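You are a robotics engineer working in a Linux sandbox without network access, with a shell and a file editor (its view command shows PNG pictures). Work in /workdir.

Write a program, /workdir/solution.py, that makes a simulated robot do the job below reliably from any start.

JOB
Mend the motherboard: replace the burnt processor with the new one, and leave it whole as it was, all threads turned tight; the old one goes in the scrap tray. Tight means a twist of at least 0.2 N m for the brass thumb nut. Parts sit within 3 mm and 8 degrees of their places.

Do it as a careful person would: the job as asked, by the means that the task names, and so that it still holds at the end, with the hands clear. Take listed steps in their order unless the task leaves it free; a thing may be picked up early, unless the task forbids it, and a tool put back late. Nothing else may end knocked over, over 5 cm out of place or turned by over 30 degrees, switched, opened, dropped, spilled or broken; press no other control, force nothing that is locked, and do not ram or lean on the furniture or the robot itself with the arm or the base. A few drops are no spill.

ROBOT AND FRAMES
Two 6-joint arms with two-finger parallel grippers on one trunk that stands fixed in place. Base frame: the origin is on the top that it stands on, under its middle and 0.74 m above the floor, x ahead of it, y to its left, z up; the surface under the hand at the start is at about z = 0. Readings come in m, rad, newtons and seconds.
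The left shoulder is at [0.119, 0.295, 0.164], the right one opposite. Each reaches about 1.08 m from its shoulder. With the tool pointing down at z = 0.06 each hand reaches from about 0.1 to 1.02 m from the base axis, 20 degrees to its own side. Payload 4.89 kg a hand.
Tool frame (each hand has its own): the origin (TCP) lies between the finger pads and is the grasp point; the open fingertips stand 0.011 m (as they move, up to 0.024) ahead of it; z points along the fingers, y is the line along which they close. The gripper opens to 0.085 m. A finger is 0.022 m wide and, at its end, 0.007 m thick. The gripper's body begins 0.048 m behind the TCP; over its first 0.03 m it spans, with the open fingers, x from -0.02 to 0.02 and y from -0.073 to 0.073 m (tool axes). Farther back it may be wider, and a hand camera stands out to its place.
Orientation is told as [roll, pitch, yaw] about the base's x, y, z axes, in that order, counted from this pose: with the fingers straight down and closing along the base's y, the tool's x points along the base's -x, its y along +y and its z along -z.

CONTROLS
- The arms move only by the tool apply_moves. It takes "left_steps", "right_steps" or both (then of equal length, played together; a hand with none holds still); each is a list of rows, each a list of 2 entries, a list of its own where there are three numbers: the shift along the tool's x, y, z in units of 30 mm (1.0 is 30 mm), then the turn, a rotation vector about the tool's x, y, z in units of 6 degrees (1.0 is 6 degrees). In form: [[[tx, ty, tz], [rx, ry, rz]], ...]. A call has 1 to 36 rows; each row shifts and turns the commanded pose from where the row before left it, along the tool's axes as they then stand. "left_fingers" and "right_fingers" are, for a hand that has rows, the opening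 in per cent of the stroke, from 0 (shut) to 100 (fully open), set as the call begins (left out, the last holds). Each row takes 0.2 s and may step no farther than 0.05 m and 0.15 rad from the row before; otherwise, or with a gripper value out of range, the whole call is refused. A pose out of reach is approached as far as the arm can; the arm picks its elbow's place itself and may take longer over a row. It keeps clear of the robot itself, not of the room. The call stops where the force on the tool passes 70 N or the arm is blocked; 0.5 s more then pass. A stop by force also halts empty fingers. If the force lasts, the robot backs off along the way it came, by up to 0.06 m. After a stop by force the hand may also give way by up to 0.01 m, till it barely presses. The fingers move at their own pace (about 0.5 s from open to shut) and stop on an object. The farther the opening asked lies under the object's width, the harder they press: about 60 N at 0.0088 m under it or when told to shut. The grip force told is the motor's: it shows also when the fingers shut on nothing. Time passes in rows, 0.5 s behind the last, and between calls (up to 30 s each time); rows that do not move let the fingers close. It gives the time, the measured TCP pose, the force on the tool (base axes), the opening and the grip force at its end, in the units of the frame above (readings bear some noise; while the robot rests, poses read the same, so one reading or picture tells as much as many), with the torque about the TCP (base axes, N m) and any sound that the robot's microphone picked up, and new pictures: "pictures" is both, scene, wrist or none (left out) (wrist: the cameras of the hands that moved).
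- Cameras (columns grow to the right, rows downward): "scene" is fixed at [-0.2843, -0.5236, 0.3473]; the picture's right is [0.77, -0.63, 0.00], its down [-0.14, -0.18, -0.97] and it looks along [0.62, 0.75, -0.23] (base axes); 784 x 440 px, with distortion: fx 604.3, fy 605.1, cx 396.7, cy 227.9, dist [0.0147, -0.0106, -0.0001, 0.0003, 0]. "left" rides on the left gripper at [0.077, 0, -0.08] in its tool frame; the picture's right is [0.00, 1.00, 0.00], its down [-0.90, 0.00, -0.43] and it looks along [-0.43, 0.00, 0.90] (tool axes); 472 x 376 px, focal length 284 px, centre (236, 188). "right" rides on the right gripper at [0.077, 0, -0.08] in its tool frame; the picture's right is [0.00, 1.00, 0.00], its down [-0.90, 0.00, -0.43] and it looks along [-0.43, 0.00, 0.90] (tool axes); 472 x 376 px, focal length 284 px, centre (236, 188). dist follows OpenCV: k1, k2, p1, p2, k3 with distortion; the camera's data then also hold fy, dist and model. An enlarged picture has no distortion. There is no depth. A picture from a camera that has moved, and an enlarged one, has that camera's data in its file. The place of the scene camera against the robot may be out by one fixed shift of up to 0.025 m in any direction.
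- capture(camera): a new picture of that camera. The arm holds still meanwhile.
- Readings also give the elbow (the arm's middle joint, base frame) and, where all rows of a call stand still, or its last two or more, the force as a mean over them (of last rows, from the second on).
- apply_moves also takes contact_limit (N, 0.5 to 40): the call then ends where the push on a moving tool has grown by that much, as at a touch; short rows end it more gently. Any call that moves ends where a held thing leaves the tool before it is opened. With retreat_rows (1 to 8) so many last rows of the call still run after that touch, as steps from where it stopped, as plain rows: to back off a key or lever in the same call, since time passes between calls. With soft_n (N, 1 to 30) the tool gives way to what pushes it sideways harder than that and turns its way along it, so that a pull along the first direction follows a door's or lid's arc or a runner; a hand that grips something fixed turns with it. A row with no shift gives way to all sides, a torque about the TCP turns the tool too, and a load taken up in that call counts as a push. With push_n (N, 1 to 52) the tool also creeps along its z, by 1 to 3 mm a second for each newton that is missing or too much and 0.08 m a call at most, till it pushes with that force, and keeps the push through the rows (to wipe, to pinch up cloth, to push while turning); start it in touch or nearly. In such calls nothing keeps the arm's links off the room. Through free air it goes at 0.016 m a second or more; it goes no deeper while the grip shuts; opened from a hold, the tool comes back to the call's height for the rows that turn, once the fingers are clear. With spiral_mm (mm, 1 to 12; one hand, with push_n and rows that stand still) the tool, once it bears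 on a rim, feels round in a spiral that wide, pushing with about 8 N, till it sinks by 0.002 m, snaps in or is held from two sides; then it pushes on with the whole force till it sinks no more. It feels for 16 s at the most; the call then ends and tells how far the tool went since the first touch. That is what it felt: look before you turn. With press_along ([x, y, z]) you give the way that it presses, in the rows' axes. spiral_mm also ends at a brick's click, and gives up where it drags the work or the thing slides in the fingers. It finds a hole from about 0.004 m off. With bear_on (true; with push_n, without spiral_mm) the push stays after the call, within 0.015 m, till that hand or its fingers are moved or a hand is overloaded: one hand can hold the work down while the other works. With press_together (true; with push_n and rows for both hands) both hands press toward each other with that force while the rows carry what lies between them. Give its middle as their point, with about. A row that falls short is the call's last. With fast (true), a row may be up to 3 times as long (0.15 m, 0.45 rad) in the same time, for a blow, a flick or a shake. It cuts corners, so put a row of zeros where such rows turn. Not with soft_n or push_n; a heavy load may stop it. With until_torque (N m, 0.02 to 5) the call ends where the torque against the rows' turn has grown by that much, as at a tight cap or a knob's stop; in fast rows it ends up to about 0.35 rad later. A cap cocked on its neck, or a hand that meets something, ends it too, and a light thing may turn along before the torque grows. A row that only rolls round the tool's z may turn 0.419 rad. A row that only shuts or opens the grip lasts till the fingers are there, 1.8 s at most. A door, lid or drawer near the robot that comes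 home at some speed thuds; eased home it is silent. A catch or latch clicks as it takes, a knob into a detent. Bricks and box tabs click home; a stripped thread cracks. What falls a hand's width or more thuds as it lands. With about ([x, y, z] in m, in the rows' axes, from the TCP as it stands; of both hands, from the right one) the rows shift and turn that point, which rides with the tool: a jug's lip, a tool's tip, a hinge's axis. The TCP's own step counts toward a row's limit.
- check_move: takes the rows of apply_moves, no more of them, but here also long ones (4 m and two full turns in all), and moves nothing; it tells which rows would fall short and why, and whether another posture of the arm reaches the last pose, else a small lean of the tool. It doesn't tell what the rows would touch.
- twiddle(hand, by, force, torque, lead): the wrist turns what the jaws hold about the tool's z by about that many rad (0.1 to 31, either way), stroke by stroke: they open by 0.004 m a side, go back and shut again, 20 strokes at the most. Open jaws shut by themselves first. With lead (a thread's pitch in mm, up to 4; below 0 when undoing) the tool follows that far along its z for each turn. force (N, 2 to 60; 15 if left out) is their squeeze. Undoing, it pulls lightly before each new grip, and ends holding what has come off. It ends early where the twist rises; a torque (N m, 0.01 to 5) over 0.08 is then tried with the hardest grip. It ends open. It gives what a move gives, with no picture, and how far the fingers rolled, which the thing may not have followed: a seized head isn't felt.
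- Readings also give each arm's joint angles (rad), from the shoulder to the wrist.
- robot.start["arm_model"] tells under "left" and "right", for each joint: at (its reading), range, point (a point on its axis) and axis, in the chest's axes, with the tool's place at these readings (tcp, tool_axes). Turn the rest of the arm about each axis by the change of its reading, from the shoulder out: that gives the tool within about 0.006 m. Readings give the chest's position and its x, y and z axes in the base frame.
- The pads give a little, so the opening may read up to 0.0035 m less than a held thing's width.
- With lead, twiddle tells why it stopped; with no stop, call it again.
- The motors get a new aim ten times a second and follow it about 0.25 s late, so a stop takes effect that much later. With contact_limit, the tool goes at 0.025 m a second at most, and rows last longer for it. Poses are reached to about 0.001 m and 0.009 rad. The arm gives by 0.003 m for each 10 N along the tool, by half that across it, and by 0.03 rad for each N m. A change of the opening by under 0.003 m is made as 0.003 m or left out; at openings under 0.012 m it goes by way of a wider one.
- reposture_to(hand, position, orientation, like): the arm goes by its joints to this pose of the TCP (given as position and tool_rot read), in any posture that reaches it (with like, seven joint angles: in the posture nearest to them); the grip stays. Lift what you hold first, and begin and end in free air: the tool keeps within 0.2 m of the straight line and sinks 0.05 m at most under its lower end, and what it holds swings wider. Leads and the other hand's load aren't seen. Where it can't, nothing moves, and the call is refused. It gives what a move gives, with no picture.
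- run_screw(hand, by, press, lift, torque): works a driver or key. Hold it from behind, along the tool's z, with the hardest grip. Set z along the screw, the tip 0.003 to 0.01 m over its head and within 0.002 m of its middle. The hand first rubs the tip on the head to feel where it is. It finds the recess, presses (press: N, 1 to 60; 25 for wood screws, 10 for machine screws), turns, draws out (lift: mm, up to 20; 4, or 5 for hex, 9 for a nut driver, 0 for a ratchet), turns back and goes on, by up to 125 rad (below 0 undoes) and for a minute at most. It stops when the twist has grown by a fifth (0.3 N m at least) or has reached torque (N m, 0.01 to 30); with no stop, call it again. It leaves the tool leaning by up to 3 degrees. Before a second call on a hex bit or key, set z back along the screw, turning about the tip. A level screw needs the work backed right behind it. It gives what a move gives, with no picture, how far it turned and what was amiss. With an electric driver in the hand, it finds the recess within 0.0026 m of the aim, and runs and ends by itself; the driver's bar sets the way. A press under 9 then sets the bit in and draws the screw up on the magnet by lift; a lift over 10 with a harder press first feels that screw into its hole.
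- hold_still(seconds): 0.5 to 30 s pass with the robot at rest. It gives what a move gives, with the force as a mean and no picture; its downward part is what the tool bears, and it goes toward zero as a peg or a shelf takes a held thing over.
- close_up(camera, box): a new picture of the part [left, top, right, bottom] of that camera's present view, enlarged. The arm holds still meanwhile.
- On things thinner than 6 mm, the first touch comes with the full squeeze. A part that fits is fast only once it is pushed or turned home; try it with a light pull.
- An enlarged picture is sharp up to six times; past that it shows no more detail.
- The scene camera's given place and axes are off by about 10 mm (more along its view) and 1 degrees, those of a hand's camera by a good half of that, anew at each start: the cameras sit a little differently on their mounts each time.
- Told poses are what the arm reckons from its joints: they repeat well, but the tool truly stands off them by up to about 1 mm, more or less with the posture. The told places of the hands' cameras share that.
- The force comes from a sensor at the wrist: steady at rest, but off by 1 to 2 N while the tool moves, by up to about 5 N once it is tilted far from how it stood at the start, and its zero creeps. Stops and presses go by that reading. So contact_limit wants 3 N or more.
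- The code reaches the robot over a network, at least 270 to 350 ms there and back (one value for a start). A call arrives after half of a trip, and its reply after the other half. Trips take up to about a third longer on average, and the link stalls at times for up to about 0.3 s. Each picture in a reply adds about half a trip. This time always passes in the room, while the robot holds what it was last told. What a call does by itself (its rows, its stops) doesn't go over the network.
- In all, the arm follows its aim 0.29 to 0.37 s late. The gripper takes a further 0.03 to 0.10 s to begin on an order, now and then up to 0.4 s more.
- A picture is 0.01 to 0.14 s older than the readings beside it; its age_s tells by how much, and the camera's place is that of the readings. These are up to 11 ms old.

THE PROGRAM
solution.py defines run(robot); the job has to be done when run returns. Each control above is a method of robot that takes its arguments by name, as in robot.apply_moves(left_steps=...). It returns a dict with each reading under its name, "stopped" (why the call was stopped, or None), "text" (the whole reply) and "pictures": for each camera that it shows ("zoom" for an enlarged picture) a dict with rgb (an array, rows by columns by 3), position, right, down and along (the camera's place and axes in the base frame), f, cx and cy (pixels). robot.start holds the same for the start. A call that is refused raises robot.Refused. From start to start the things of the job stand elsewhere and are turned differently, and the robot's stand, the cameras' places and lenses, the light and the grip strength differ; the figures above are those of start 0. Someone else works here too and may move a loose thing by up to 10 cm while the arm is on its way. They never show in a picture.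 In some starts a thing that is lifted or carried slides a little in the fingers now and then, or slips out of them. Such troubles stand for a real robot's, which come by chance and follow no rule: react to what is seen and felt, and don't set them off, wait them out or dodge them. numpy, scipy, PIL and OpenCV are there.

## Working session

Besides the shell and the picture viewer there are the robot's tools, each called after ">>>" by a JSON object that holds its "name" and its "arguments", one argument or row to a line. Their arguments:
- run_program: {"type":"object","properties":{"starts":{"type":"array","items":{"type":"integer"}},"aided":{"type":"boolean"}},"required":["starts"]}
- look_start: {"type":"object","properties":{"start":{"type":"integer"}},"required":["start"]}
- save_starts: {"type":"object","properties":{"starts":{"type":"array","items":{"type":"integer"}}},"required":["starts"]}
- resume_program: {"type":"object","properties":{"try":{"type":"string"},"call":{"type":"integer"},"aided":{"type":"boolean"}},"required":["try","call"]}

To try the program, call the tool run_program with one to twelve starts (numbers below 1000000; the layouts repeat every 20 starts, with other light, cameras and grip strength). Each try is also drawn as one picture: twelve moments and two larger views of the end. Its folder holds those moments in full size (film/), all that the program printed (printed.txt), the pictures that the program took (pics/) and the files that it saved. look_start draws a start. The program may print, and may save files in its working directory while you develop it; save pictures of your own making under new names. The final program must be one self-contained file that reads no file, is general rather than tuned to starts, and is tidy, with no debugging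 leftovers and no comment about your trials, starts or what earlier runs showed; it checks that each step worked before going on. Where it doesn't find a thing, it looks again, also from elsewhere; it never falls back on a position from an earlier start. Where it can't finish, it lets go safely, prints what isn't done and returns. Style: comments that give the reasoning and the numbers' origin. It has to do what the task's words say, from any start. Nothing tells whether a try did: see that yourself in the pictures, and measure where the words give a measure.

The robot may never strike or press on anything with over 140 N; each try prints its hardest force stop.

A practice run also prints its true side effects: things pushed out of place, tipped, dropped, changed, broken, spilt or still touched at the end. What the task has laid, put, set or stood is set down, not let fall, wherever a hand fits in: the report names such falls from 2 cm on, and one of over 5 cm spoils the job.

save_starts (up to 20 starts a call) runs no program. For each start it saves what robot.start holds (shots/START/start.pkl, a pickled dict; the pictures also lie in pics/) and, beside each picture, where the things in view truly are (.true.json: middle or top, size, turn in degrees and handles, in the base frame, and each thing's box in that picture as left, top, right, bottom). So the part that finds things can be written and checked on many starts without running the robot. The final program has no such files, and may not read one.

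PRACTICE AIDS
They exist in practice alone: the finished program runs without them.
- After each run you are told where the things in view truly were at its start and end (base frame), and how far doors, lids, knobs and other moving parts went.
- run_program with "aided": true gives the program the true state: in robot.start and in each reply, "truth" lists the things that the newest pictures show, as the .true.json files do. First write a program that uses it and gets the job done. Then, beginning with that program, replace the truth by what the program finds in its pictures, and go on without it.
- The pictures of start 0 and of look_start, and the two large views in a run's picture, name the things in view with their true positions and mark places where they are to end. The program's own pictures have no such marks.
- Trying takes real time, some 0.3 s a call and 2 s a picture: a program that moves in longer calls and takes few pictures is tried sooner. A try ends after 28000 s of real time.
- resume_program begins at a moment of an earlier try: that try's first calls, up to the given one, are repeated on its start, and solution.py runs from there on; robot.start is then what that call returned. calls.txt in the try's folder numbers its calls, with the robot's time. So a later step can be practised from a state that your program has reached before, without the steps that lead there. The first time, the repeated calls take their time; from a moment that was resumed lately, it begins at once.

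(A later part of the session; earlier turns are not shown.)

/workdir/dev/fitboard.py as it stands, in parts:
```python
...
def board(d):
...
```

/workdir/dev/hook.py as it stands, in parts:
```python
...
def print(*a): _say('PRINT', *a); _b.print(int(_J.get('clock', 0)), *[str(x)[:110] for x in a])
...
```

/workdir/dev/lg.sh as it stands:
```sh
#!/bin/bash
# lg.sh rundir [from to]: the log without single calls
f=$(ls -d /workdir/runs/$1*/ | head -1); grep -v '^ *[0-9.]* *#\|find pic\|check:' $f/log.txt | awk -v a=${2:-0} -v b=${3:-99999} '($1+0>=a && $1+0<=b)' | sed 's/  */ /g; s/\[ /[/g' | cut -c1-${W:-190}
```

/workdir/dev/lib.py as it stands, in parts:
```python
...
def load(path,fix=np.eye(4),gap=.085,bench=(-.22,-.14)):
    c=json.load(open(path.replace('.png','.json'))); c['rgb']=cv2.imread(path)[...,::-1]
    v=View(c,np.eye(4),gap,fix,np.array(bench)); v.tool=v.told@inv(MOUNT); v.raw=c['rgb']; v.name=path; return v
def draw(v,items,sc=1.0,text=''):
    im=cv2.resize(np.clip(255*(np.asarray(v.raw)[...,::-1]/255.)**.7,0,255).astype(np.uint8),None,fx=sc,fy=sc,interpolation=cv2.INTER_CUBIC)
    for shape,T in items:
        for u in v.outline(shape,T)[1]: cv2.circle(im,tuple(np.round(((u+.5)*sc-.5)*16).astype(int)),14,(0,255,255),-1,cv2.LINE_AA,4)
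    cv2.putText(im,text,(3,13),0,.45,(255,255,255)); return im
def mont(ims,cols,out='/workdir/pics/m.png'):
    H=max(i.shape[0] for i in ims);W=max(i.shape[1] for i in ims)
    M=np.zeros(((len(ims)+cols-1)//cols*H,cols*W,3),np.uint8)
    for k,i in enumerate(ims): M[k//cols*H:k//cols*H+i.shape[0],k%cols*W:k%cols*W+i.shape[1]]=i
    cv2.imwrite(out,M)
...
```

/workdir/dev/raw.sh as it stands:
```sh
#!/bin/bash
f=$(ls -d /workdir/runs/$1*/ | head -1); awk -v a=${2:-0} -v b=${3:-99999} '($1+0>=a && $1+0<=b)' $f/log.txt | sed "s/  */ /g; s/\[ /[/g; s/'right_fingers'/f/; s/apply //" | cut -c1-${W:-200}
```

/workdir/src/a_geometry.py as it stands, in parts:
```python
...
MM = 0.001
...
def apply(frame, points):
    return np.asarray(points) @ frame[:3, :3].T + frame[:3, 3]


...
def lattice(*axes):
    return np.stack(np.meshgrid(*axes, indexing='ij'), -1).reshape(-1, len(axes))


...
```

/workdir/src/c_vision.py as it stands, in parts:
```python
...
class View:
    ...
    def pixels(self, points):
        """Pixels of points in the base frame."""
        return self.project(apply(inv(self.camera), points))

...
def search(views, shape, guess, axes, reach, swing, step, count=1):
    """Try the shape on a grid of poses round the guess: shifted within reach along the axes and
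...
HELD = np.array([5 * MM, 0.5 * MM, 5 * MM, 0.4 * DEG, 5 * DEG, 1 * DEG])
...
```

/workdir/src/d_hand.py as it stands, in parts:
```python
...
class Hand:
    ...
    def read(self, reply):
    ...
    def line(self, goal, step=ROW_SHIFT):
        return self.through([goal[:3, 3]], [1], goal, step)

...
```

```bash
cd /workdir && cat > dev/an.py <<'E'
#!/usr/bin/env python3
"""an.py RUNPREFIX: the odd lines of each log"""
import sys,glob,re,numpy as np
num=r'-?\d+\.?\d*'
for d in sorted(glob.glob('/workdir/runs/%s*/'%sys.argv[1])):
    print('==',d.split('/')[-2]); n=0
    for l in open(d+'log.txt'):
        l=re.sub(r' +',' ',l.rstrip()).replace('[ ','[').replace("'right_fingers'",'f')
        odd=False
        if 'PRINT' in l or 'Traceback' in l or 'Error' in l: odd=True
        if 'SIGHT' in l and 'False' in l: odd=True
        if ' HELD ' in l:
            if 'None' in l.split(' T ')[0]: odd=True
            else:
                v=list(map(float,re.findall(num,l.split('change')[1].split('middle')[0])))
                odd=max(map(abs,v[:3]))>1.2 or max(map(abs,v[3:]))>1.5
        if 'heard' in l and 'pop' not in l and 'click' not in l: odd=True
        if 'stopped' in l and 'push on' not in l and 'torque' not in l and 'contact' not in l: odd=True
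        m=re.search(r'F \[(%s), (%s), (%s)\]'%(num,num,num),l)
        if m and np.linalg.norm(list(map(float,m.groups())))>20 and 'push_n' not in l: odd=True
        if odd:
            n+=1
            if n<=int(sys.argv[2] if len(sys.argv)>2 else 8): print(l[:230])
E
chmod +x dev/an.py; dev/an.py 015
```

```text
== 015_start0
 8.9 #5 capture ['stopped', 'text', 'taken', 'truth', 'pictures']
 98.3 HELD fan change [0.1 0.4 -5.4][0.5 -0.1 -0.3] middle [380.8 -89.2 58.6][0.2 -0.1 0.6] T [381 -89 61] y-90.0 t0
 212.5 HELD first thumb nut change [-0.3 1.3 -5.5][1.7 -0. -0. ] middle [490.4 -78.1 50.3][1.6 -0.1 0.2] T [165 200 73] y-90.0 t0 [490 -79 53] y77.0 t0
 477.4 HELD burnt processor change [-0.1 2.2 -1.6][0.1 0. 0.2] middle [248.6 -121.3 55.5][-0.2 0. 90.7] T [250 -121 59] y1.0 t0
 502.4 SIGHT burnt processor False [250.7 -120.4 3.7][0. 0. 90.2] T [252 -120 7] y0.0 t0
 505.1 SIGHT burnt processor False [250.7 -120.4 3.7][0. 0. 90.2] T [252 -120 7] y0.0 t0
 505.1 PRINT The burnt processor is not where it was; looking for it.
 517.9 SIGHT burnt processor False [250.7 -120.4 3.7][0. 0. 90.2] T [252 -120 7] y0.0 t0
== 015_start1
 8.5 #5 capture ['stopped', 'text', 'taken', 'truth', 'pictures']
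 473.2 SIGHT burnt processor False [250.2 -220.2 3.8][0. 0. 89.9] T [250 -220 7] y-1.0 t0
 476.1 SIGHT burnt processor False [250.2 -220.2 3.8][0. 0. 89.9] T [250 -220 7] y-1.0 t0
 476.1 PRINT The burnt processor is not where it was; looking for it.
 488.8 SIGHT burnt processor False [250.2 -220.2 3.8][0. 0. 89.9] T [250 -220 7] y-1.0 t0
 616.2 PRINT Stopped: cannot find the burnt processor. Not done: the burnt processor laid in the scrap tray; the new processor put on; the heat sink put on; the clamp bar put on; the first thumb nut screwed on; the second thumb nu
== 015_start2
 9.8 #5 capture ['stopped', 'text', 'taken', 'truth', 'pictures']
 339.5 #162 apply 9 [169.9 178.6 78.9] [-0.3 0.3 89.9] F [-0.2, 0.3, -0.1] Mz -0.03 gap 20.7 0.0 >> heard: thud / stopped in row 8 (right hand): the held thing left the tool; the commanded pose is now the measured one
 339.5 PRINT The second thumb nut has slipped out of the fingers.
 345.0 SIGHT second thumb nut False [170.2 178.9 0. ][0. 0. 0.] T [119 115 13] y121.0 t150 [251 120 8] y56.0 t0
 345.0 PRINT The second thumb nut is not where it was; looking for it.
 352.0 SIGHT second thumb nut False [170.2 178.9 0. ][0. 0. 0.] T [119 115 13] y121.0 t150 [251 120 8] y56.0 t0
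 446.5 PRINT Stopped: cannot find the second thumb nut. Not done: the second thumb nut taken off; the clamp bar taken off; the heat sink taken off; the burnt processor laid in the scrap tray; the new processor put on; the heat sin
== 015_start3
 9.2 #5 capture ['stopped', 'text', 'taken', 'truth', 'pictures']
 691.8 #403 apply 11 [232.4 88.6 138.4] [0. -0.2 90.4] F [-0.6, -0.1, 0.3] Mz 0.01 gap 20.8 0.0 >> stopped in row 7 (right hand): the held thing left the tool; the commanded pose is now the measured one
 691.8 PRINT The first thumb nut has slipped out of the fingers.
 695.2 SIGHT first thumb nut False [232.6 88.6 0. ][0. 0. 0.] T [340 -371 8] y71.0 t0 [373 37 13] y-18.0 t90
 695.2 PRINT The first thumb nut is not where it was; looking for it.
 755.4 SIGHT first thumb nut False [232.6 88.6 0. ][0. 0. 0.] T [340 -371 8] y71.0 t0 [373 37 13] y-18.0 t90
 772.9 PRINT Stopped: cannot find the first thumb nut. Not done: the first thumb nut screwed on; the second thumb nut screwed on; the thumb nuts turned tight; the fan pushed on.
== 015_start5
 8.8 #5 capture ['stopped', 'text', 'taken', 'truth', 'pictures']
 465.6 #272 apply 16 [279.3 -307.8 125.6] [0.1 5.6 47.3] F [0.3, 0.8, 0.1] Mz 0.03 gap 33.5 0.0 >> stopped in row 7 (right hand): the held thing left the tool; the commanded pose is now the measured one
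 465.6 PRINT The burnt processor has slipped out of the fingers.
 473.6 SIGHT burnt processor False [277.8 -309.7 0. ][0. 0. 0.] T [269 -461 3] y107.0 t180
 473.6 PRINT The burnt processor is not where it was; looking for it.
 574.4 PRINT Stopped: cannot find the burnt processor. Not done: the burnt processor laid in the scrap tray; the new processor put on; the heat sink put on; the clamp bar put on; the first thumb nut screwed on; the second thumb nu
== 015_start6
 8.4 #5 capture ['stopped', 'text', 'taken', 'truth', 'pictures']
 477.3 HELD burnt processor change [-0.4 1.3 -1.2][-0.2 -0.1 0.4] middle [251.3 -219.8 55.7][0.1 0.1 -89.7] T [250 -220 57] y-179.0 t0
 671.7 HELD first thumb nut change [-0.4 0.5 -1.3][1.1 0.2 0. ] middle [164.9 0.8 77.9][1.2 0.1 -0.1] T [340 -380 8] y71.0 t0 [165 0 79] y61.0 t0
1074.5 #558 apply 8 {'push_n': 40} [165.1 50. 90.9] [-0.1 -0.1 90.4] F [-5.9, -10.1, 39.8] Mz -0.04 gap 55.3 44.9 >> heard: snap
1084.3 PRINT The motherboard is mended.
== 015_start7
 9.3 #5 capture ['stopped', 'text', 'taken', 'truth', 'pictures']
1212.2 #654 apply 8 {'push_n': 25} [165.2 -49.7 90.6] [0.2 -0.1 89.9] F [-3.8, -5.8, 22.9] Mz 0.01 gap 54.8 39.4 >> heard: snap
1222.0 PRINT The motherboard is mended.
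== 015_start8
 9.0 #5 capture ['stopped', 'text', 'taken', 'truth', 'pictures']
 531.7 HELD new processor change [0.2 1.6 0.7][5.8 0. -0.2] middle [165.5 51.4 28.8][5.9 0.2 -0.2] T [165 50 29] y-89.0 t0
 613.3 #352 apply 2 {'push_n': 6, 'spiral_mm': 3} [166. 49.5 64.8] [0.8 -0.2 90.2] F [-0.9, -0.2, 0.3] Mz 0.01 gap 49.9 33.8 >> the right tool went since the first touch: [-0.0026, -0.0009, -0.0074] / stopped in row 2 (right hand)
 631.0 #363 apply 2 {'push_n': 6, 'spiral_mm': 3} [165. 49.7 64.8] [0.3 -0.2 89.5] F [-0.5, -0.7, 0.4] Mz 0.03 gap 49.9 33.7 >> the right tool went since the first touch: [-0.0022, 0.0001, -0.0067] / stopped in row 2 (right hand):
 648.8 #374 apply 2 {'push_n': 6, 'spiral_mm': 3} [165.7 49.6 64.7] [0.5 0. 90.2] F [-1.3, -1.6, 0.2] Mz 0.02 gap 49.9 33.7 >> the right tool went since the first touch: [-0.0024, 0.0, -0.0074] / stopped in row 2 (right hand): it 
 667.3 #385 apply 2 {'push_n': 6, 'spiral_mm': 3} [165.5 50.2 64.7] [0.4 0. 89.9] F [-0.5, -0.7, 0.7] Mz 0.03 gap 49.9 34.1 >> the right tool went since the first touch: [-0.0032, -0.0004, -0.0076] / stopped in row 2 (right hand):
 937.8 #544 apply 2 {'push_n': 6, 'spiral_mm': 3} [165. 99.8 98.6] [-0.3 0.6 89.9] F [-1.4, 0.5, 0.4] Mz 0.02 gap 25.2 28.9 >> the right tool went since the first touch: [0.0, 0.0, -0.0001] / stopped in row 2 (right hand): it sank
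1181.4 #648 apply 8 {'push_n': 25} [165.2 50.6 91. ] [0. -0.4 90. ] F [-3.6, -7.3, 24.1] Mz 0.02 gap 54.7 43.7 >> heard: snap
```

```bash
cd /workdir && W=170 dev/raw.sh 015_start2 330 346; echo; W=170 dev/raw.sh 015_start3 683 692; echo; W=170 dev/raw.sh 015_start5 455 466 | grep -v check; echo; W=170 dev/raw.sh 015_start1 468 477 | grep -v check; ls runs/015_start2/pics | tail -32 | grep png | tr '\n' ' '; ls runs/015_start3/pics | tail -28 | grep png | tr '\n' ' ';  ls runs/015_start5/pics | tail -32 | grep png | tr '\n' ' '
```

```text
 331.6 #157 6 [164.6 -0.3 99.1] [-0.3 0. 89.9] F [0.1, 0.8, 0.0] Mz -0.02 gap 37.4 0.2 
 333.7 #158 1 {f: 24.2} [164.6 -0.2 99. ] [-0.3 0. 90. ] F [0.0, 0.9, -0.3] Mz -0.03 gap 25.7 25.8 
 333.7 #159 close_up [162, 191, 276, 282] 
 333.7 find pic 159 [164.9 0.3 71.1][0.1 -0. 0. ] col 0.61 met 0.74 t 0.1
 333.7 GRIP second thumb nut [164.9 0.3 71.1][0.1 -0. 0. ] in tool [-0.5 -0.2 27.9] T [165 0 79] y66.0 t0 [251 120 8] y56.0 t0
 336.8 #160 7 [164.7 -0.2 126.8] [0.2 0. 90. ] F [-0.2, 0.3, -0.5] Mz -0.01 gap 25.7 26.0 
 336.8 FREE_PLACE second thumb nut
 336.8 PLACE [170. 180. -0.1][0. 0. 0.]
 336.8 SET_DOWN second thumb nut
 339.5 #162 9 [169.9 178.6 78.9] [-0.3 0.3 89.9] F [-0.2, 0.3, -0.1] Mz -0.03 gap 20.7 0.0 >> heard: thud / stopped in row 8 (right hand): the held thing left the tool; t
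 339.5 PRINT The second thumb nut has slipped out of the fingers.
 341.0 #163 2 [169.8 178.6 78.7] [-0.3 0.2 89.9] F [-0.2, -0.1, -0.4] Mz -0.04 gap 20.7 0.0 
 341.0 PICK second thumb nut
 341.0 LOCATE second thumb nut
 342.8 #165 2 [170.1 178.6 97.8] [-0.3 0.2 89.9] F [-0.1, 0.5, -0.8] Mz -0.03 gap 20.7 0.0 
 345.0 #166 4 {f: 100.0} [170.2 178.6 97.7] [-0.3 0.2 89.9] F [-0.2, 0.6, -0.7] Mz -0.04 gap 85.0 0.0 
 345.0 #167 close_up [174, 137, 277, 219] 
 345.0 find pic 167 [153.6 200.8 0. ][-0. 0. 0.] col -0.13 met 0.11 t 0.1
 345.0 SIGHT second thumb nut False [170.2 178.9 0. ][0. 0. 0.] T [119 115 13] y121.0 t150 [251 120 8] y56.0 t0
 345.0 PRINT The second thumb nut is not where it was; looking for it.

 684.0 #398 7 {'contact_limit': 5} [340.6 230.2 28.2] [-0.1 0.1 90.3] F [-0.2, -0.2, 0.8] Mz 0.02 gap 37.5 0.0 
 685.4 #399 1 {f: 24.2} [340.5 230.2 28.3] [-0.1 0.1 90.3] F [-0.4, -0.3, 0.7] Mz 0.01 gap 26.0 18.5 
 685.4 #400 close_up [175, 196, 289, 287] 
 685.4 find pic 400 [340.7 230. -0.3][0.1 0. 0.3] col 0.77 met 0.67 t 0.1
 685.4 GRIP first thumb nut [340.7 230. -0.3][0.1 0. 0.3] in tool [0.2 -0.2 28.6] T [340 -371 8] y71.0 t0 [341 229 8] y64.0 t0
 688.3 #401 7 [341.1 229.2 57.3] [-0.1 0.1 89.8] F [-0.2, -0.3, -0.2] Mz 0.0 gap 26.0 19.5 
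 689.7 #402 2 [340.7 230.5 97.6] [-0.1 0.1 90.4] F [-0.4, -0.2, -0.2] Mz 0.01 gap 26.0 18.9 
 689.7 OFFER first thumb nut
 691.8 #403 11 [232.4 88.6 138.4] [0. -0.2 90.4] F [-0.6, -0.1, 0.3] Mz 0.01 gap 20.8 0.0 >> stopped in row 7 (right hand): the held thing left the tool; the commanded po
 691.8 PRINT The first thumb nut has slipped out of the fingers.

 455.9 #249 13 [300.7 -296.4 150.4] [-0.2 0.2 90. ] F [-0.2, 0.7, -0.8] Mz 0.0 gap 40.0 29.4 
 455.9 #250 close_up [176, 1, 453, 222] 
 455.9 find pic 250 [250.8 -320.2 -0.3][0. -0.2 -89.9] col 0.94 met 0.89 t 0.2
 455.9 SIGHT scrap tray True [250.8 -320.2 -0.3][0. -0.2 -89.9] T [250 -320 13] y-90.0 t0
 455.9 SET_DOWN burnt processor
 465.6 #272 16 [279.3 -307.8 125.6] [0.1 5.6 47.3] F [0.3, 0.8, 0.1] Mz 0.03 gap 33.5 0.0 >> stopped in row 7 (right hand): the held thing left the tool; the commanded po
 465.6 PRINT The burnt processor has slipped out of the fingers.

 468.3 #257 14 {f: 100.0} [249.7 -220.7 149.3] [-0.1 0. 89.8] F [-0.8, 0.3, -0.6] Mz 0.0 gap 85.2 0.0 
 468.3 #258 close_up [116, 45, 374, 251] 
 468.3 find pic 258 [250.4 -220.4 -0.5][-0.1 -0.1 90.1] col 1.00 met 0.87 t 0.2
 468.3 SIGHT scrap tray True [250.4 -220.4 -0.5][-0.1 -0.1 90.1] T [250 -220 13] y-90.0 t0
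 473.2 #260 15 {f: 100.0} [250. -219.6 97.9] [0.1 0. -180. ] F [-0.4, -0.2, -0.4] Mz 0.01 gap 85.2 0.1 
 473.2 #261 close_up [181, 126, 312, 230] 
 473.2 find pic 261 [254.4 -221. 3.8][0. -0. 89.1] col 0.37 met 0.54 t 0.4
 473.2 SIGHT burnt processor False [250.2 -220.2 3.8][0. 0. 89.9] T [250 -220 7] y-1.0 t0
 473.2 PICK burnt processor
 473.2 LOCATE burnt processor
 476.1 #263 4 {f: 100.0} [250. -220.6 96.9] [0.1 0. -180. ] F [-0.2, -0.4, -0.4] Mz 0.0 gap 85.2 0.0 
 476.1 #264 close_up [179, 126, 310, 231] 
 476.1 find pic 264 [254.3 -220.3 3.7][-0. 0. 89.] col 0.36 met 0.56 t 0.3
 476.1 SIGHT burnt processor False [250.2 -220.2 3.8][0. 0. 89.9] T [250 -220 7] y-1.0 t0
 476.1 PRINT The burnt processor is not where it was; looking for it.
219_right.png 222_right.png 225_right.png 228_right.png 231_right.png 235_right.png 238_right.png 241_right.png 245_right.png 248_right.png 251_right.png 254_right.png 258_right.png 261_right.png 264_right.png 267_right.png 465_right.png 468_right.png 471_right.png 474_right.png 477_right.png 480_right.png 483_right.png 487_right.png 490_right.png 493_zoom.png 496_right.png 499_right.png 502_right.png 505_right.png 317_zoom.png 321_right.png 324_right.png 327_right.png 331_right.png 334_right.png 337_right.png 340_right.png 344_right.png 350_right.png 353_right.png 356_right.png 359_right.png 363_right.png 366_right.png 370_right.png 
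```

```bash
cd /workdir && cat dev/lib.py && W=150 dev/raw.sh 015_start2 345 353 | grep -v check; ls runs/015_start2/pics/1[6-7]*png runs/015_start3/pics/4[0-1]*png runs/015_start5/pics/2[78]*png | tr '\n' ' '
```

```text
import sys, glob, json, pickle, time
exec(''.join(open('/workdir/src/'+f).read() for f in ('a_geometry.py','b_shapes.py','c_vision.py')))
np.set_printoptions(precision=4,suppress=True,linewidth=170)
MOUNT=pose(np.array([[0,1,0],[-0.9026,0,-0.4305],[-0.4305,0,0.9026]]).T,[0.077,0,-0.08])
def load(path,fix=np.eye(4),gap=.085,bench=(-.22,-.14)):
    c=json.load(open(path.replace('.png','.json'))); c['rgb']=cv2.imread(path)[...,::-1]
    v=View(c,np.eye(4),gap,fix,np.array(bench)); v.tool=v.told@inv(MOUNT); v.raw=c['rgb']; v.name=path; return v
def draw(v,items,sc=1.0,text=''):
    im=cv2.resize(np.clip(255*(np.asarray(v.raw)[...,::-1]/255.)**.7,0,255).astype(np.uint8),None,fx=sc,fy=sc,interpolation=cv2.INTER_CUBIC)
    for shape,T in items:
        for u in v.outline(shape,T)[1]: cv2.circle(im,tuple(np.round(((u+.5)*sc-.5)*16).astype(int)),14,(0,255,255),-1,cv2.LINE_AA,4)
    cv2.putText(im,text,(3,13),0,.45,(255,255,255)); return im
def mont(ims,cols,out='/workdir/pics/m.png'):
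    H=max(i.shape[0] for i in ims);W=max(i.shape[1] for i in ims)
    M=np.zeros(((len(ims)+cols-1)//cols*H,cols*W,3),np.uint8)
    for k,i in enumerate(ims): M[k//cols*H:k//cols*H+i.shape[0],k%cols*W:k%cols*W+i.shape[1]]=i
    cv2.imwrite(out,M)
def six(T): return '%s %s'%(np.round(T[:3,3]*1e3,2),np.round(rotation_vector(T)/DEG,2))
 345.0 #166 4 {f: 100.0} [170.2 178.6 97.7] [-0.3 0.2 89.9] F [-0.2, 0.6, -0.7] Mz -0.04 gap 85.0 0.0 
 345.0 #167 close_up [174, 137, 277, 219] 
 345.0 find pic 167 [153.6 200.8 0. ][-0. 0. 0.] col -0.13 met 0.11 t 0.1
 345.0 SIGHT second thumb nut False [170.2 178.9 0. ][0. 0. 0.] T [119 115 13] y121.0 t150 [251 120 8] y56.0 t0
 345.0 PRINT The second thumb nut is not where it was; looking for it.
 348.4 #169 6 [149.8 199.7 250.3] [0.1 0.1 89.9] F [-0.6, 0.7, -1.3] Mz -0.03 gap 85.0 0.1 
 348.4 #170 capture 
 352.0 #172 7 {f: 100.0} [118.9 115.1 97.3] [0.2 -0.3 90.3] F [0.3, 0.4, 0.2] Mz 0.0 gap 85.0 0.1 
 352.0 #173 close_up [175, 134, 278, 217] 
 352.0 find pic 173 [116.5 115.3 -0. ][-0. 0. -0.] col 0.99 met 0.36 t 0.1
 352.0 SIGHT second thumb nut False [170.2 178.9 0. ][0. 0. 0.] T [119 115 13] y121.0 t150 [251 120 8] y56.0 t0
runs/015_start3/pics/401_zoom.png runs/015_start3/pics/407_zoom.png runs/015_start3/pics/411_zoom.png runs/015_start3/pics/417_zoom.png runs/015_start5/pics/271_zoom.png runs/015_start5/pics/275_zoom.png runs/015_start5/pics/282_zoom.png runs/015_start5/pics/288_zoom.png ls: cannot access 'runs/015_start2/pics/1[6-7]*png': No such file or directory
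```

```bash
cd /workdir && cat >> dev/lib.py <<'E'
import re
def pic(run,n):
    """the picture of call n in the log of a run, as a View with that run's calibration"""
    d=glob.glob('/workdir/runs/%s*/'%run)[0]; calls=[]; gap=.085
    for l in open(d+'log.txt'):
        m=re.search(r' gap ([\d.]+)',l)
        if m: gap=float(m[1])/1e3
        m=re.search(r'#(\d+) (capture|close_up)',l)
        if m: calls.append((int(m[1]),gap))
    files=sorted((f for f in glob.glob(d+'pics/*.png') if '/000_' not in f),key=lambda f:int(f.split('/')[-1].split('_')[0]))
    k=[c[0] for c in calls].index(n); cal=np.load(d+'cal.npz')
    v=load(files[k],cal['e'],calls[k][1],cal['c']); v.board=cal['b']
    try: v.truth=json.load(open(files[k].replace('.png','.true.json')))
    except Exception: v.truth=None
    return v
E
cat > dev/show.py <<'E'
exec(open('/workdir/dev/lib.py').read())
# show.py cols scale run:n ...
ims=[]
for a in sys.argv[3:]:
    r,n=a.split(':'); v=pic(r,int(n)); im=draw(v,[],1,'')
    k=float(sys.argv[2])*472/im.shape[1]; im=cv2.resize(im,None,fx=k,fy=k,interpolation=cv2.INTER_AREA if k<1 else cv2.INTER_CUBIC); cv2.putText(im,a,(3,13),0,.45,(255,255,255)); ims.append(im)
mont(ims,int(sys.argv[1]))
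E
grep -n 'capture\|close_up' runs/015_start3/log.txt | awk '$2>691 && $2<760 {printf "%s:%s ", $3,$4}'; echo; grep -n 'capture\|close_up' runs/015_start5/log.txt | awk '$2>465 && $2<540 {printf "%s:%s ", $3,$4}'; ls runs/015_start5/pics | tail -3; python3 dev/show.py 3 0.9 015_start2:170 015_start2:173 015_start1:261
```

```text
#407:close_up #410:capture #413:capture #416:capture #419:capture #422:capture #425:capture #428:capture #431:capture #434:capture #437:capture #440:capture #443:capture #446:close_up 
#279:close_up #282:capture #285:capture #288:capture #291:capture #294:capture #297:capture #300:capture #304:capture #309:capture 366_right.png
370_right.json
370_right.png
```

View /workdir/pics/m.png

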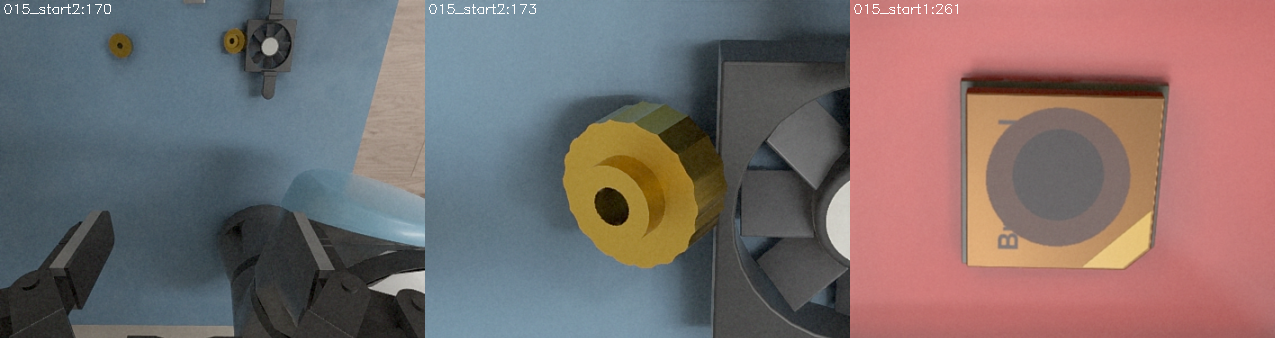

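```bash
cd /workdir && dev/lg.sh 015_start0 0 503 | grep 'CAL \|GRIP\|HELD\|SIGHT' | cut -c1-170 | sed 's/thumb //'; echo; W=260 dev/raw.sh 015_start8 596 620 | grep -v 'check:\|close_up'; dev/lg.sh 015_start8 620 760 | cut -c1-150
```

```text
 73.0 CAL [0.7 -4.9 -14.1][-0.1 -0.1 0.2] [165.6 149.8 -1.9][0. 0. 0.1]
 82.2 SIGHT fan True [165.8 150.2 66. ][-0.1 0. 0. ] T [165 150 83] y-90.0 t0
 89.8 GRIP fan [165.4 150. 66. ][-0.1 0. 0.2] in tool [0. -0. 23.9] T [165 150 83] y-90.0 t0
 98.3 HELD fan change [0.1 0.4 -5.4][0.5 -0.1 -0.3] middle [380.8 -89.2 58.6][0.2 -0.1 0.6] T [381 -89 61] y-90.0 t0
 115.7 SIGHT fan True [379.6 -89.7 -2. ][-0.1 0. 1.1] T [379 -90 15] y-89.0 t0
 205.1 GRIP first nut [165.2 100.2 69.3][0.1 0. 0.1] in tool [-1.1 -0.1 28. ] T [165 200 73] y-90.0 t0 [165 100 79] y70.0 t0
 212.5 HELD first nut change [-0.3 1.3 -5.5][1.7 -0. -0. ] middle [490.4 -78.1 50.3][1.6 -0.1 0.2] T [165 200 73] y-90.0 t0 [490 -79 53] y77.0 t0
 230.0 SIGHT first nut True [490.6 -81.5 -1.9][0. 0. -0.3] T [165 200 73] y-90.0 t0 [490 -81 8] y76.0 t0
 346.9 GRIP second nut [165.2 200.2 69.3][0.1 0. -0.1] in tool [-0.6 -0.3 27.7] T [165 200 79] y-69.0 t0 [490 -81 8] y76.0 t0
 354.2 HELD second nut change [-0.3 0.5 -0.2][-0.1 -0. -0. ] middle [360.6 -199.3 54.5][0.2 -0.2 -0.1] T [361 -200 57] y-69.0 t0 [490 -81 8] y76.0 t0
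 371.8 SIGHT second nut True [359.9 -200.1 -1.9][0. 0. -0.1] T [360 -200 8] y-69.0 t0 [490 -81 8] y76.0 t0
 376.2 SIGHT clamp bar True [165.8 149.8 53.1][0. -0. -0.2] T [165 150 60] y-90.0 t0
 384.8 GRIP clamp bar [165.3 150.2 53.3][0.1 0. 0.1] in tool [-0.7 -0. 28.3] T [165 150 60] y-90.0 t0
 393.7 HELD clamp bar change [0.2 0.5 -1. ][1.1 0. -0.2] middle [468.5 -190.8 53. ][1. -0. -0.5] T [468 -191 56] y-91.0 t0
 411.3 SIGHT clamp bar True [470.3 -190.9 -1.9][0. 0. 0.3] T [470 -190 5] y-90.0 t0
 416.4 SIGHT heat sink True [165.8 150.2 29.6][0.1 -0. 0.3] T [165 150 45] y-90.0 t0
 424.4 GRIP heat sink [166.2 150. 29.8][0.2 -0. 0.3] in tool [0.4 -0.3 33.2] T [165 150 44] y-90.0 t0
 433.2 HELD heat sink change [-0.4 0.2 0.1][-0.4 0.1 0. ] middle [311.2 -289.4 60.6][-0.3 0.1 0.1] T [311 -289 62] y-90.0 t0
 450.9 SIGHT heat sink True [314. -290. -1.8][0. 0. 0.2] T [310 -290 13] y-90.0 t0
 456.1 SIGHT burnt processor True [166. 149.6 24.1][-0. 0. -0.2] T [165 150 29] y-90.0 t0
 464.3 GRIP burnt processor [166.1 149.1 24. ][-0. -0. -0.7] in tool [0.5 -0.2 23.7] T [165 150 29] y-90.0 t0
 472.5 SIGHT scrap tray True [250.5 -120.7 -0.3][-0.1 0.1 90.1] T [250 -120 13] y-90.0 t0
 477.4 HELD burnt processor change [-0.1 2.2 -1.6][0.1 0. 0.2] middle [248.6 -121.3 55.5][-0.2 0. 90.7] T [250 -121 59] y1.0 t0
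 497.4 SIGHT scrap tray True [250.6 -120.9 -0.6][-0.2 0.1 90.1] T [250 -120 13] y-90.0 t0
 502.4 SIGHT burnt processor False [250.7 -120.4 3.7][0. 0. 90.2] T [252 -120 7] y0.0 t0

 598.0 #343 6 [168.7 50.2 83.9] [0.2 -0.2 90.1] F [-0.5, -0.1, -0.9] Mz 0.02 gap 49.9 33.2 
 598.0 find pic 344 [165.4 50.6 51.3][0.3 -0.1 0.1] col 0.72 met 0.85 t 0.4
 598.0 HELD heat sink change [-0. 0.3 0.7][0.1 0. 0. ] middle [165.3 50.6 64.3][0.3 -0.1 0.1] T [169 50 64] y-90.0 t0
 600.3 #345 2 [168.8 50.3 79. ] [0.2 -0.2 90.1] F [-0.3, -1.1, -0.4] Mz 0.02 gap 49.9 33.8 
 601.6 #346 2 [168.4 49. 75.8] [0.3 0.5 90.1] F [-0.7, -0.4, -0.2] Mz 0.02 gap 49.9 33.2 
 603.0 #347 2 [168.1 49.8 75.1] [0.6 0. 90.1] F [-0.9, -0.8, -0.7] Mz 0.03 gap 49.9 33.8 
 604.4 #348 2 [168.7 49.4 75.8] [-0.1 0.2 90.1] F [-0.7, -0.4, -1.0] Mz 0.01 gap 49.9 34.1 
 605.7 #349 2 [168.3 50.3 75.3] [0.2 -0.2 90.1] F [-0.3, -0.2, -1.1] Mz 0.01 gap 49.9 34.0 
 607.5 #350 8 {'contact_limit': 5} [168.5 50.3 72.1] [0.2 -0.2 90.1] F [-1.0, -0.5, 0.2] Mz 0.03 gap 49.9 33.8 >> stopped in row 5 (right hand): the force on the tool changed by as much as was asked; the commanded pose now lies on the row's line, as far along 
 607.5 find pic 351 [165. 50.4 39.1][0.1 -0.1 0.1] col 0.65 met 0.84 t 0.4
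 607.5 HELD heat sink change [-0.2 -0.4 -0.4][-0.1 -0. 0. ] middle [165. 50.3 52.1][0.1 -0.1 0.1] T [168 50 52] y-90.0 t0
 613.3 #352 2 {'push_n': 6, 'spiral_mm': 3} [166. 49.5 64.8] [0.8 -0.2 90.2] F [-0.9, -0.2, 0.3] Mz 0.01 gap 49.9 33.8 >> the right tool went since the first touch: [-0.0026, -0.0009, -0.0074] / stopped in row 2 (right hand): it sank and bears again, or is hel
 613.3 find pic 353 [162.4 49.5 31.6][0.1 0.6 0.2] col 0.68 met 0.83 t 0.4
 613.3 HELD heat sink change [0.3 -0.1 -0.2][-0.1 0. -0. ] middle [162.5 49.4 44.6][0.1 0.6 0.2] T [166 50 45] y-90.0 t1
 616.2 #354 5 [168.1 50.1 84.1] [0.3 -0.1 90.2] F [-0.1, -0.6, -1.4] Mz 0.01 gap 49.9 33.7 
 616.2 find pic 355 [165. 50.1 51. ][0. 0.1 0.2] col 0.73 met 0.85 t 0.4
 616.2 HELD heat sink change [0.2 0.1 0.2][0. 0. 0.1] middle [165. 50.1 64.1][-0. 0.1 0.2] T [168 50 64] y-90.0 t0
 618.6 #356 2 [168.3 50.2 79.1] [0. -0.4 89.8] F [-0.4, -0.6, -0.6] Mz 0.02 gap 49.9 34.3 
 619.9 #357 2 [168.4 50.4 75.4] [0.5 0. 90.3] F [-0.3, -0.4, -0.2] Mz 0.03 gap 49.9 33.6 
 625.8 HELD heat sink change [-0.1 0.1 -0. ][0.2 -0.1 -0.1] middle [163.6 50.1 51.2][0. 0.2 -0.1] T [167 50 51] y-90.0 t0
 631.0 HELD heat sink change [0. 0.2 0. ][-0. 0. 0.] middle [161.8 50.1 44.8][0.2 0. -0.5] T [165 50 45] y-91.0 t0
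 634.0 HELD heat sink change [0.1 -0. 0. ][-0. -0. -0.1] middle [165.7 50.4 63.6][0.2 0.2 0.1] T [169 50 64] y-90.0 t0
 643.6 HELD heat sink change [0. -0.4 0. ][-0.1 -0. 0.1] middle [165.1 49.7 52.2][0.2 0.1 0.1] T [168 50 52] y-90.0 t0
 648.8 HELD heat sink change [-0.2 0.3 -0.2][0.2 -0.1 -0.1] middle [162.3 49.8 44.6][0. 0.1 0.2] T [165 50 45] y-90.0 t0
 651.7 HELD heat sink change [0. -0.3 0.1][-0. -0. 0.1] middle [165.3 50.4 63.6][-0. 0.1 0.2] T [168 50 64] y-90.0 t0
 661.3 HELD heat sink change [-0. 0.2 -0. ][-0. 0. -0.1] middle [165.4 50.8 52.3][-0.1 0.2 -0.2] T [168 51 52] y-90.0 t0
 667.3 HELD heat sink change [0.1 0. -0.1][0.1 -0. 0. ] middle [162.2 50.3 44.5][0.1 0. -0. ] T [165 50 45] y-90.0 t0
 670.1 FREE_PLACE heat sink
 670.1 PLACE [470. -400. -0.4][0. 0. -0.]
 670.1 SET_DOWN heat sink
 675.7 HELD heat sink change [-0.4 -0.3 0.3][-0.3 0.1 0. ] middle [471.2 -398.8 63.4][-0.3 0. 0. ] T [475 -399 63] y-90.0 t0
 690.6 PICK heat sink
 690.6 LOCATE heat sink
 694.3 SIGHT heat sink True [473.8 -400. -0.3][0.1 -0. -0. ] T [473 -400 13] y-90.0 t0
 702.4 GRIP heat sink [473.4 -399.8 -0.1][0.1 0. -0. ] in tool [-0.8 -0.2 32.3] T [473 -400 13] y-90.0 t0
 707.1 OFFER heat sink
 711.9 HELD heat sink change [0.2 -0.2 -0.2][-0.2 -0.1 0. ] middle [165. 49.9 63.3][-0.2 -0.2 -0. ] T [165 49 64] y-90.0 t0
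 722.4 HELD heat sink change [-0. 0. 0.][0.4 -0.1 -0.1] middle [165. 50.1 44.3][0.6 -0. -0. ] T [165 50 45] y-90.0 t0
 730.2 SIGHT heat sink True [165. 49.8 31.1][0.1 0. 0.1] T [165 50 45] y-90.0 t0
 730.2 PUT_ON clamp bar
 730.2 PICK clamp bar
 730.2 LOCATE clamp bar
 735.4 SIGHT clamp bar True [349.8 -350.1 -0.3][0. 0. -0.2] T [350 -350 5] y-90.0 t0
 743.3 GRIP clamp bar [350.2 -349.5 -0.2][0.1 0. -0.3] in tool [0. -0.4 28.8] T [350 -350 5] y-90.0 t0
 747.7 OFFER clamp bar
 751.7 HELD clamp bar change [0. -0.5 0.7][-0.6 0. -0.1] middle [166. 50.6 108. ][-1. 0.1 0. ] T [166 51 108] y-90.0 t1
```

```bash
cd /workdir && grep 'close_up\|SIGHT\|GRIP\|HELD' runs/014_start4/log.txt | awk '$1>478 && $1<570' | cut -c1-70; grep -m14 'capture' runs/014_start4/log.txt | awk '{printf "%s ", $2}'; echo; grep 'capture' runs/015_start5/log.txt | awk '$1>465{printf "%s ", $2}'; grep 'capture' runs/015_start1/log.txt | awk '$1>465{printf "%s ", $2}'
```

```text
 480.9    #272 close_up [160, 112, 283, 210] 
 480.9   SIGHT burnt processor True [165.3  50.2  25.6][-0.  0.  0.] T
 490.8    #279 close_up [139, 168, 286, 285] 
 490.8   GRIP burnt processor [165.8  50.1  25.5][-0.  -0.  -1.2] in t
 499.3    #284 close_up [91, 32, 352, 239] 
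 499.3   SIGHT scrap tray True [ 249.9 -220.2    0. ][  0.    0.1 -90.
 504.4    #287 close_up [138, 167, 287, 285] 
 504.4   HELD burnt processor change [ 0.1 -0.   0.2][-0.6 -0.1  0.1] 
 524.2    #300 close_up [92, 34, 350, 240] 
 524.2   SIGHT scrap tray True [ 249.9 -220.     0.1][  0.1   0.1 -89.
 529.2    #303 close_up [155, 115, 285, 218] 
 529.2   SIGHT burnt processor True [ 249.5 -220.2    3.9][ -0.    0. 
 535.1    #306 close_up [156, 116, 286, 219] 
 535.1   SIGHT new processor True [  63.2 -121.5   16. ][-0.  -0.   9.
 543.5    #312 close_up [138, 167, 286, 285] 
 543.5   GRIP new processor [  63.5 -121.5   15.9][-0.  -0.1  8.9] in 
 551.1    #316 close_up [138, 166, 285, 284] 
 551.1   HELD new processor change [-0.   0.3  0.3][0.  0.1 0.2] middl
 561.0    #323 close_up [138, 167, 285, 285] 
 561.0   HELD new processor change [-0.2  0.5 -0.5][-1.1  0.  -0. ] mi
 568.1    #329 close_up [161, 110, 283, 208] 
 568.1   SIGHT new processor True [164.7  50.3  25.6][-0.  -0.   0.4] 
#5 #7 #9 #13 #16 #19 #22 #25 #28 #31 #34 #37 
#282 #285 #288 #291 #294 #297 #300 #304 #309 #312 #315 #318 #321 #324 #328 #267 #273 #276 #279 #282 #285 #288 #291 #294 #297 #300 #303 #306 #309 #312 #315 #318 #321 
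```

```bash
cd /workdir && python3 dev/show.py 3 0.95 014:272 014:279 014:306 014:316 015_start1:276 014:25
```

```text
(no output)
```

View /workdir/pics/m.png

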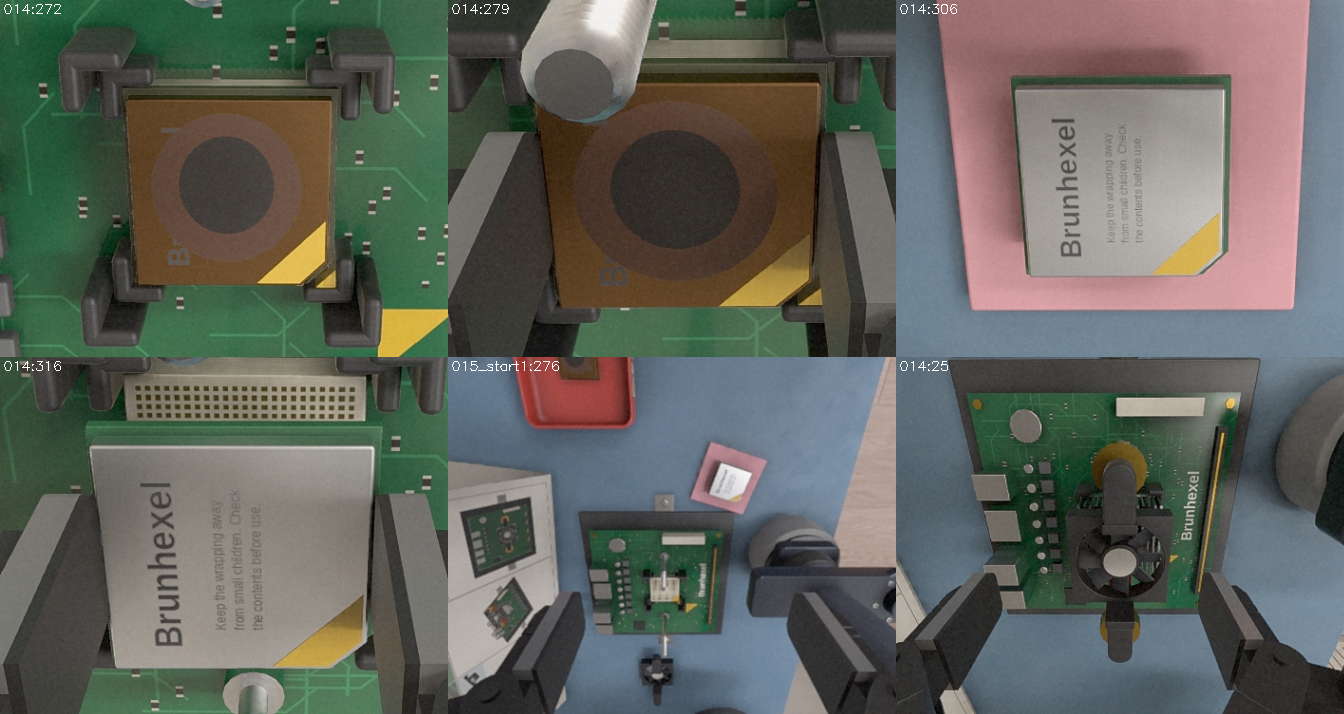

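```bash
cd /workdir && cat > dev/rect.py <<'E'
exec(open('/workdir/dev/lib.py').read())
def rect(v,T,x0,x1,y0,y1,z,k,grid=10):
    xs=np.arange(x0,x1,1/k); ys=np.arange(y1,y0,-1/k)
    P=lattice(ys,xs)[:,::-1]; u=v.pixels(apply(T,np.c_[P,np.full(len(P),z)]*MM)).reshape(len(ys),len(xs),2).astype(np.float32)
    im=cv2.remap(np.ascontiguousarray(v.raw[...,::-1]),u,None,cv2.INTER_CUBIC); im=np.clip(255*(im/255.)**.7,0,255).astype(np.uint8)
    for x in range(int(np.ceil(x0/grid))*grid,x1,grid):
        cv2.line(im,(int((x-x0)*k),0),(int((x-x0)*k),6),(0,255,255)); 
        if x%(2*grid)==0: cv2.putText(im,str(x),(int((x-x0)*k)-8,17),0,.35,(0,255,255))
    for y in range(int(np.ceil(y0/grid))*grid,y1,grid):
        cv2.line(im,(0,int((y1-y)*k)),(6,int((y1-y)*k)),(0,255,255))
        if y%(2*grid)==0: cv2.putText(im,str(y),(8,int((y1-y)*k)+4),0,.35,(0,255,255))
    return im
E
cat > dev/t8.py <<'E'
exec(open('/workdir/dev/rect.py').read())
ims=[]
for n in (19,28):
    v=pic('014',n); print(v.camera[:3,3]-v.board[:3,3]); ims.append(rect(v,v.board,-110,130,-135,135,28,2.2))
im=cv2.imread('/workdir/start0/pics/000_scene.png'); print(im.shape)
mont(ims,2)
E
python3 dev/t8.py; ls runs/015_start7/film
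```

```text
[ 0.0791 -0.0675  0.2721]
[-0.061   0.0509  0.2727]
(440, 784, 3)
00_0s.png
01_64s.png
02_105s.png
03_147s.png
04_215s.png
05_303s.png
06_377s.png
07_521s.png
08_716s.png
09_889s.png
10_1041s.png
11_1226s.png
```

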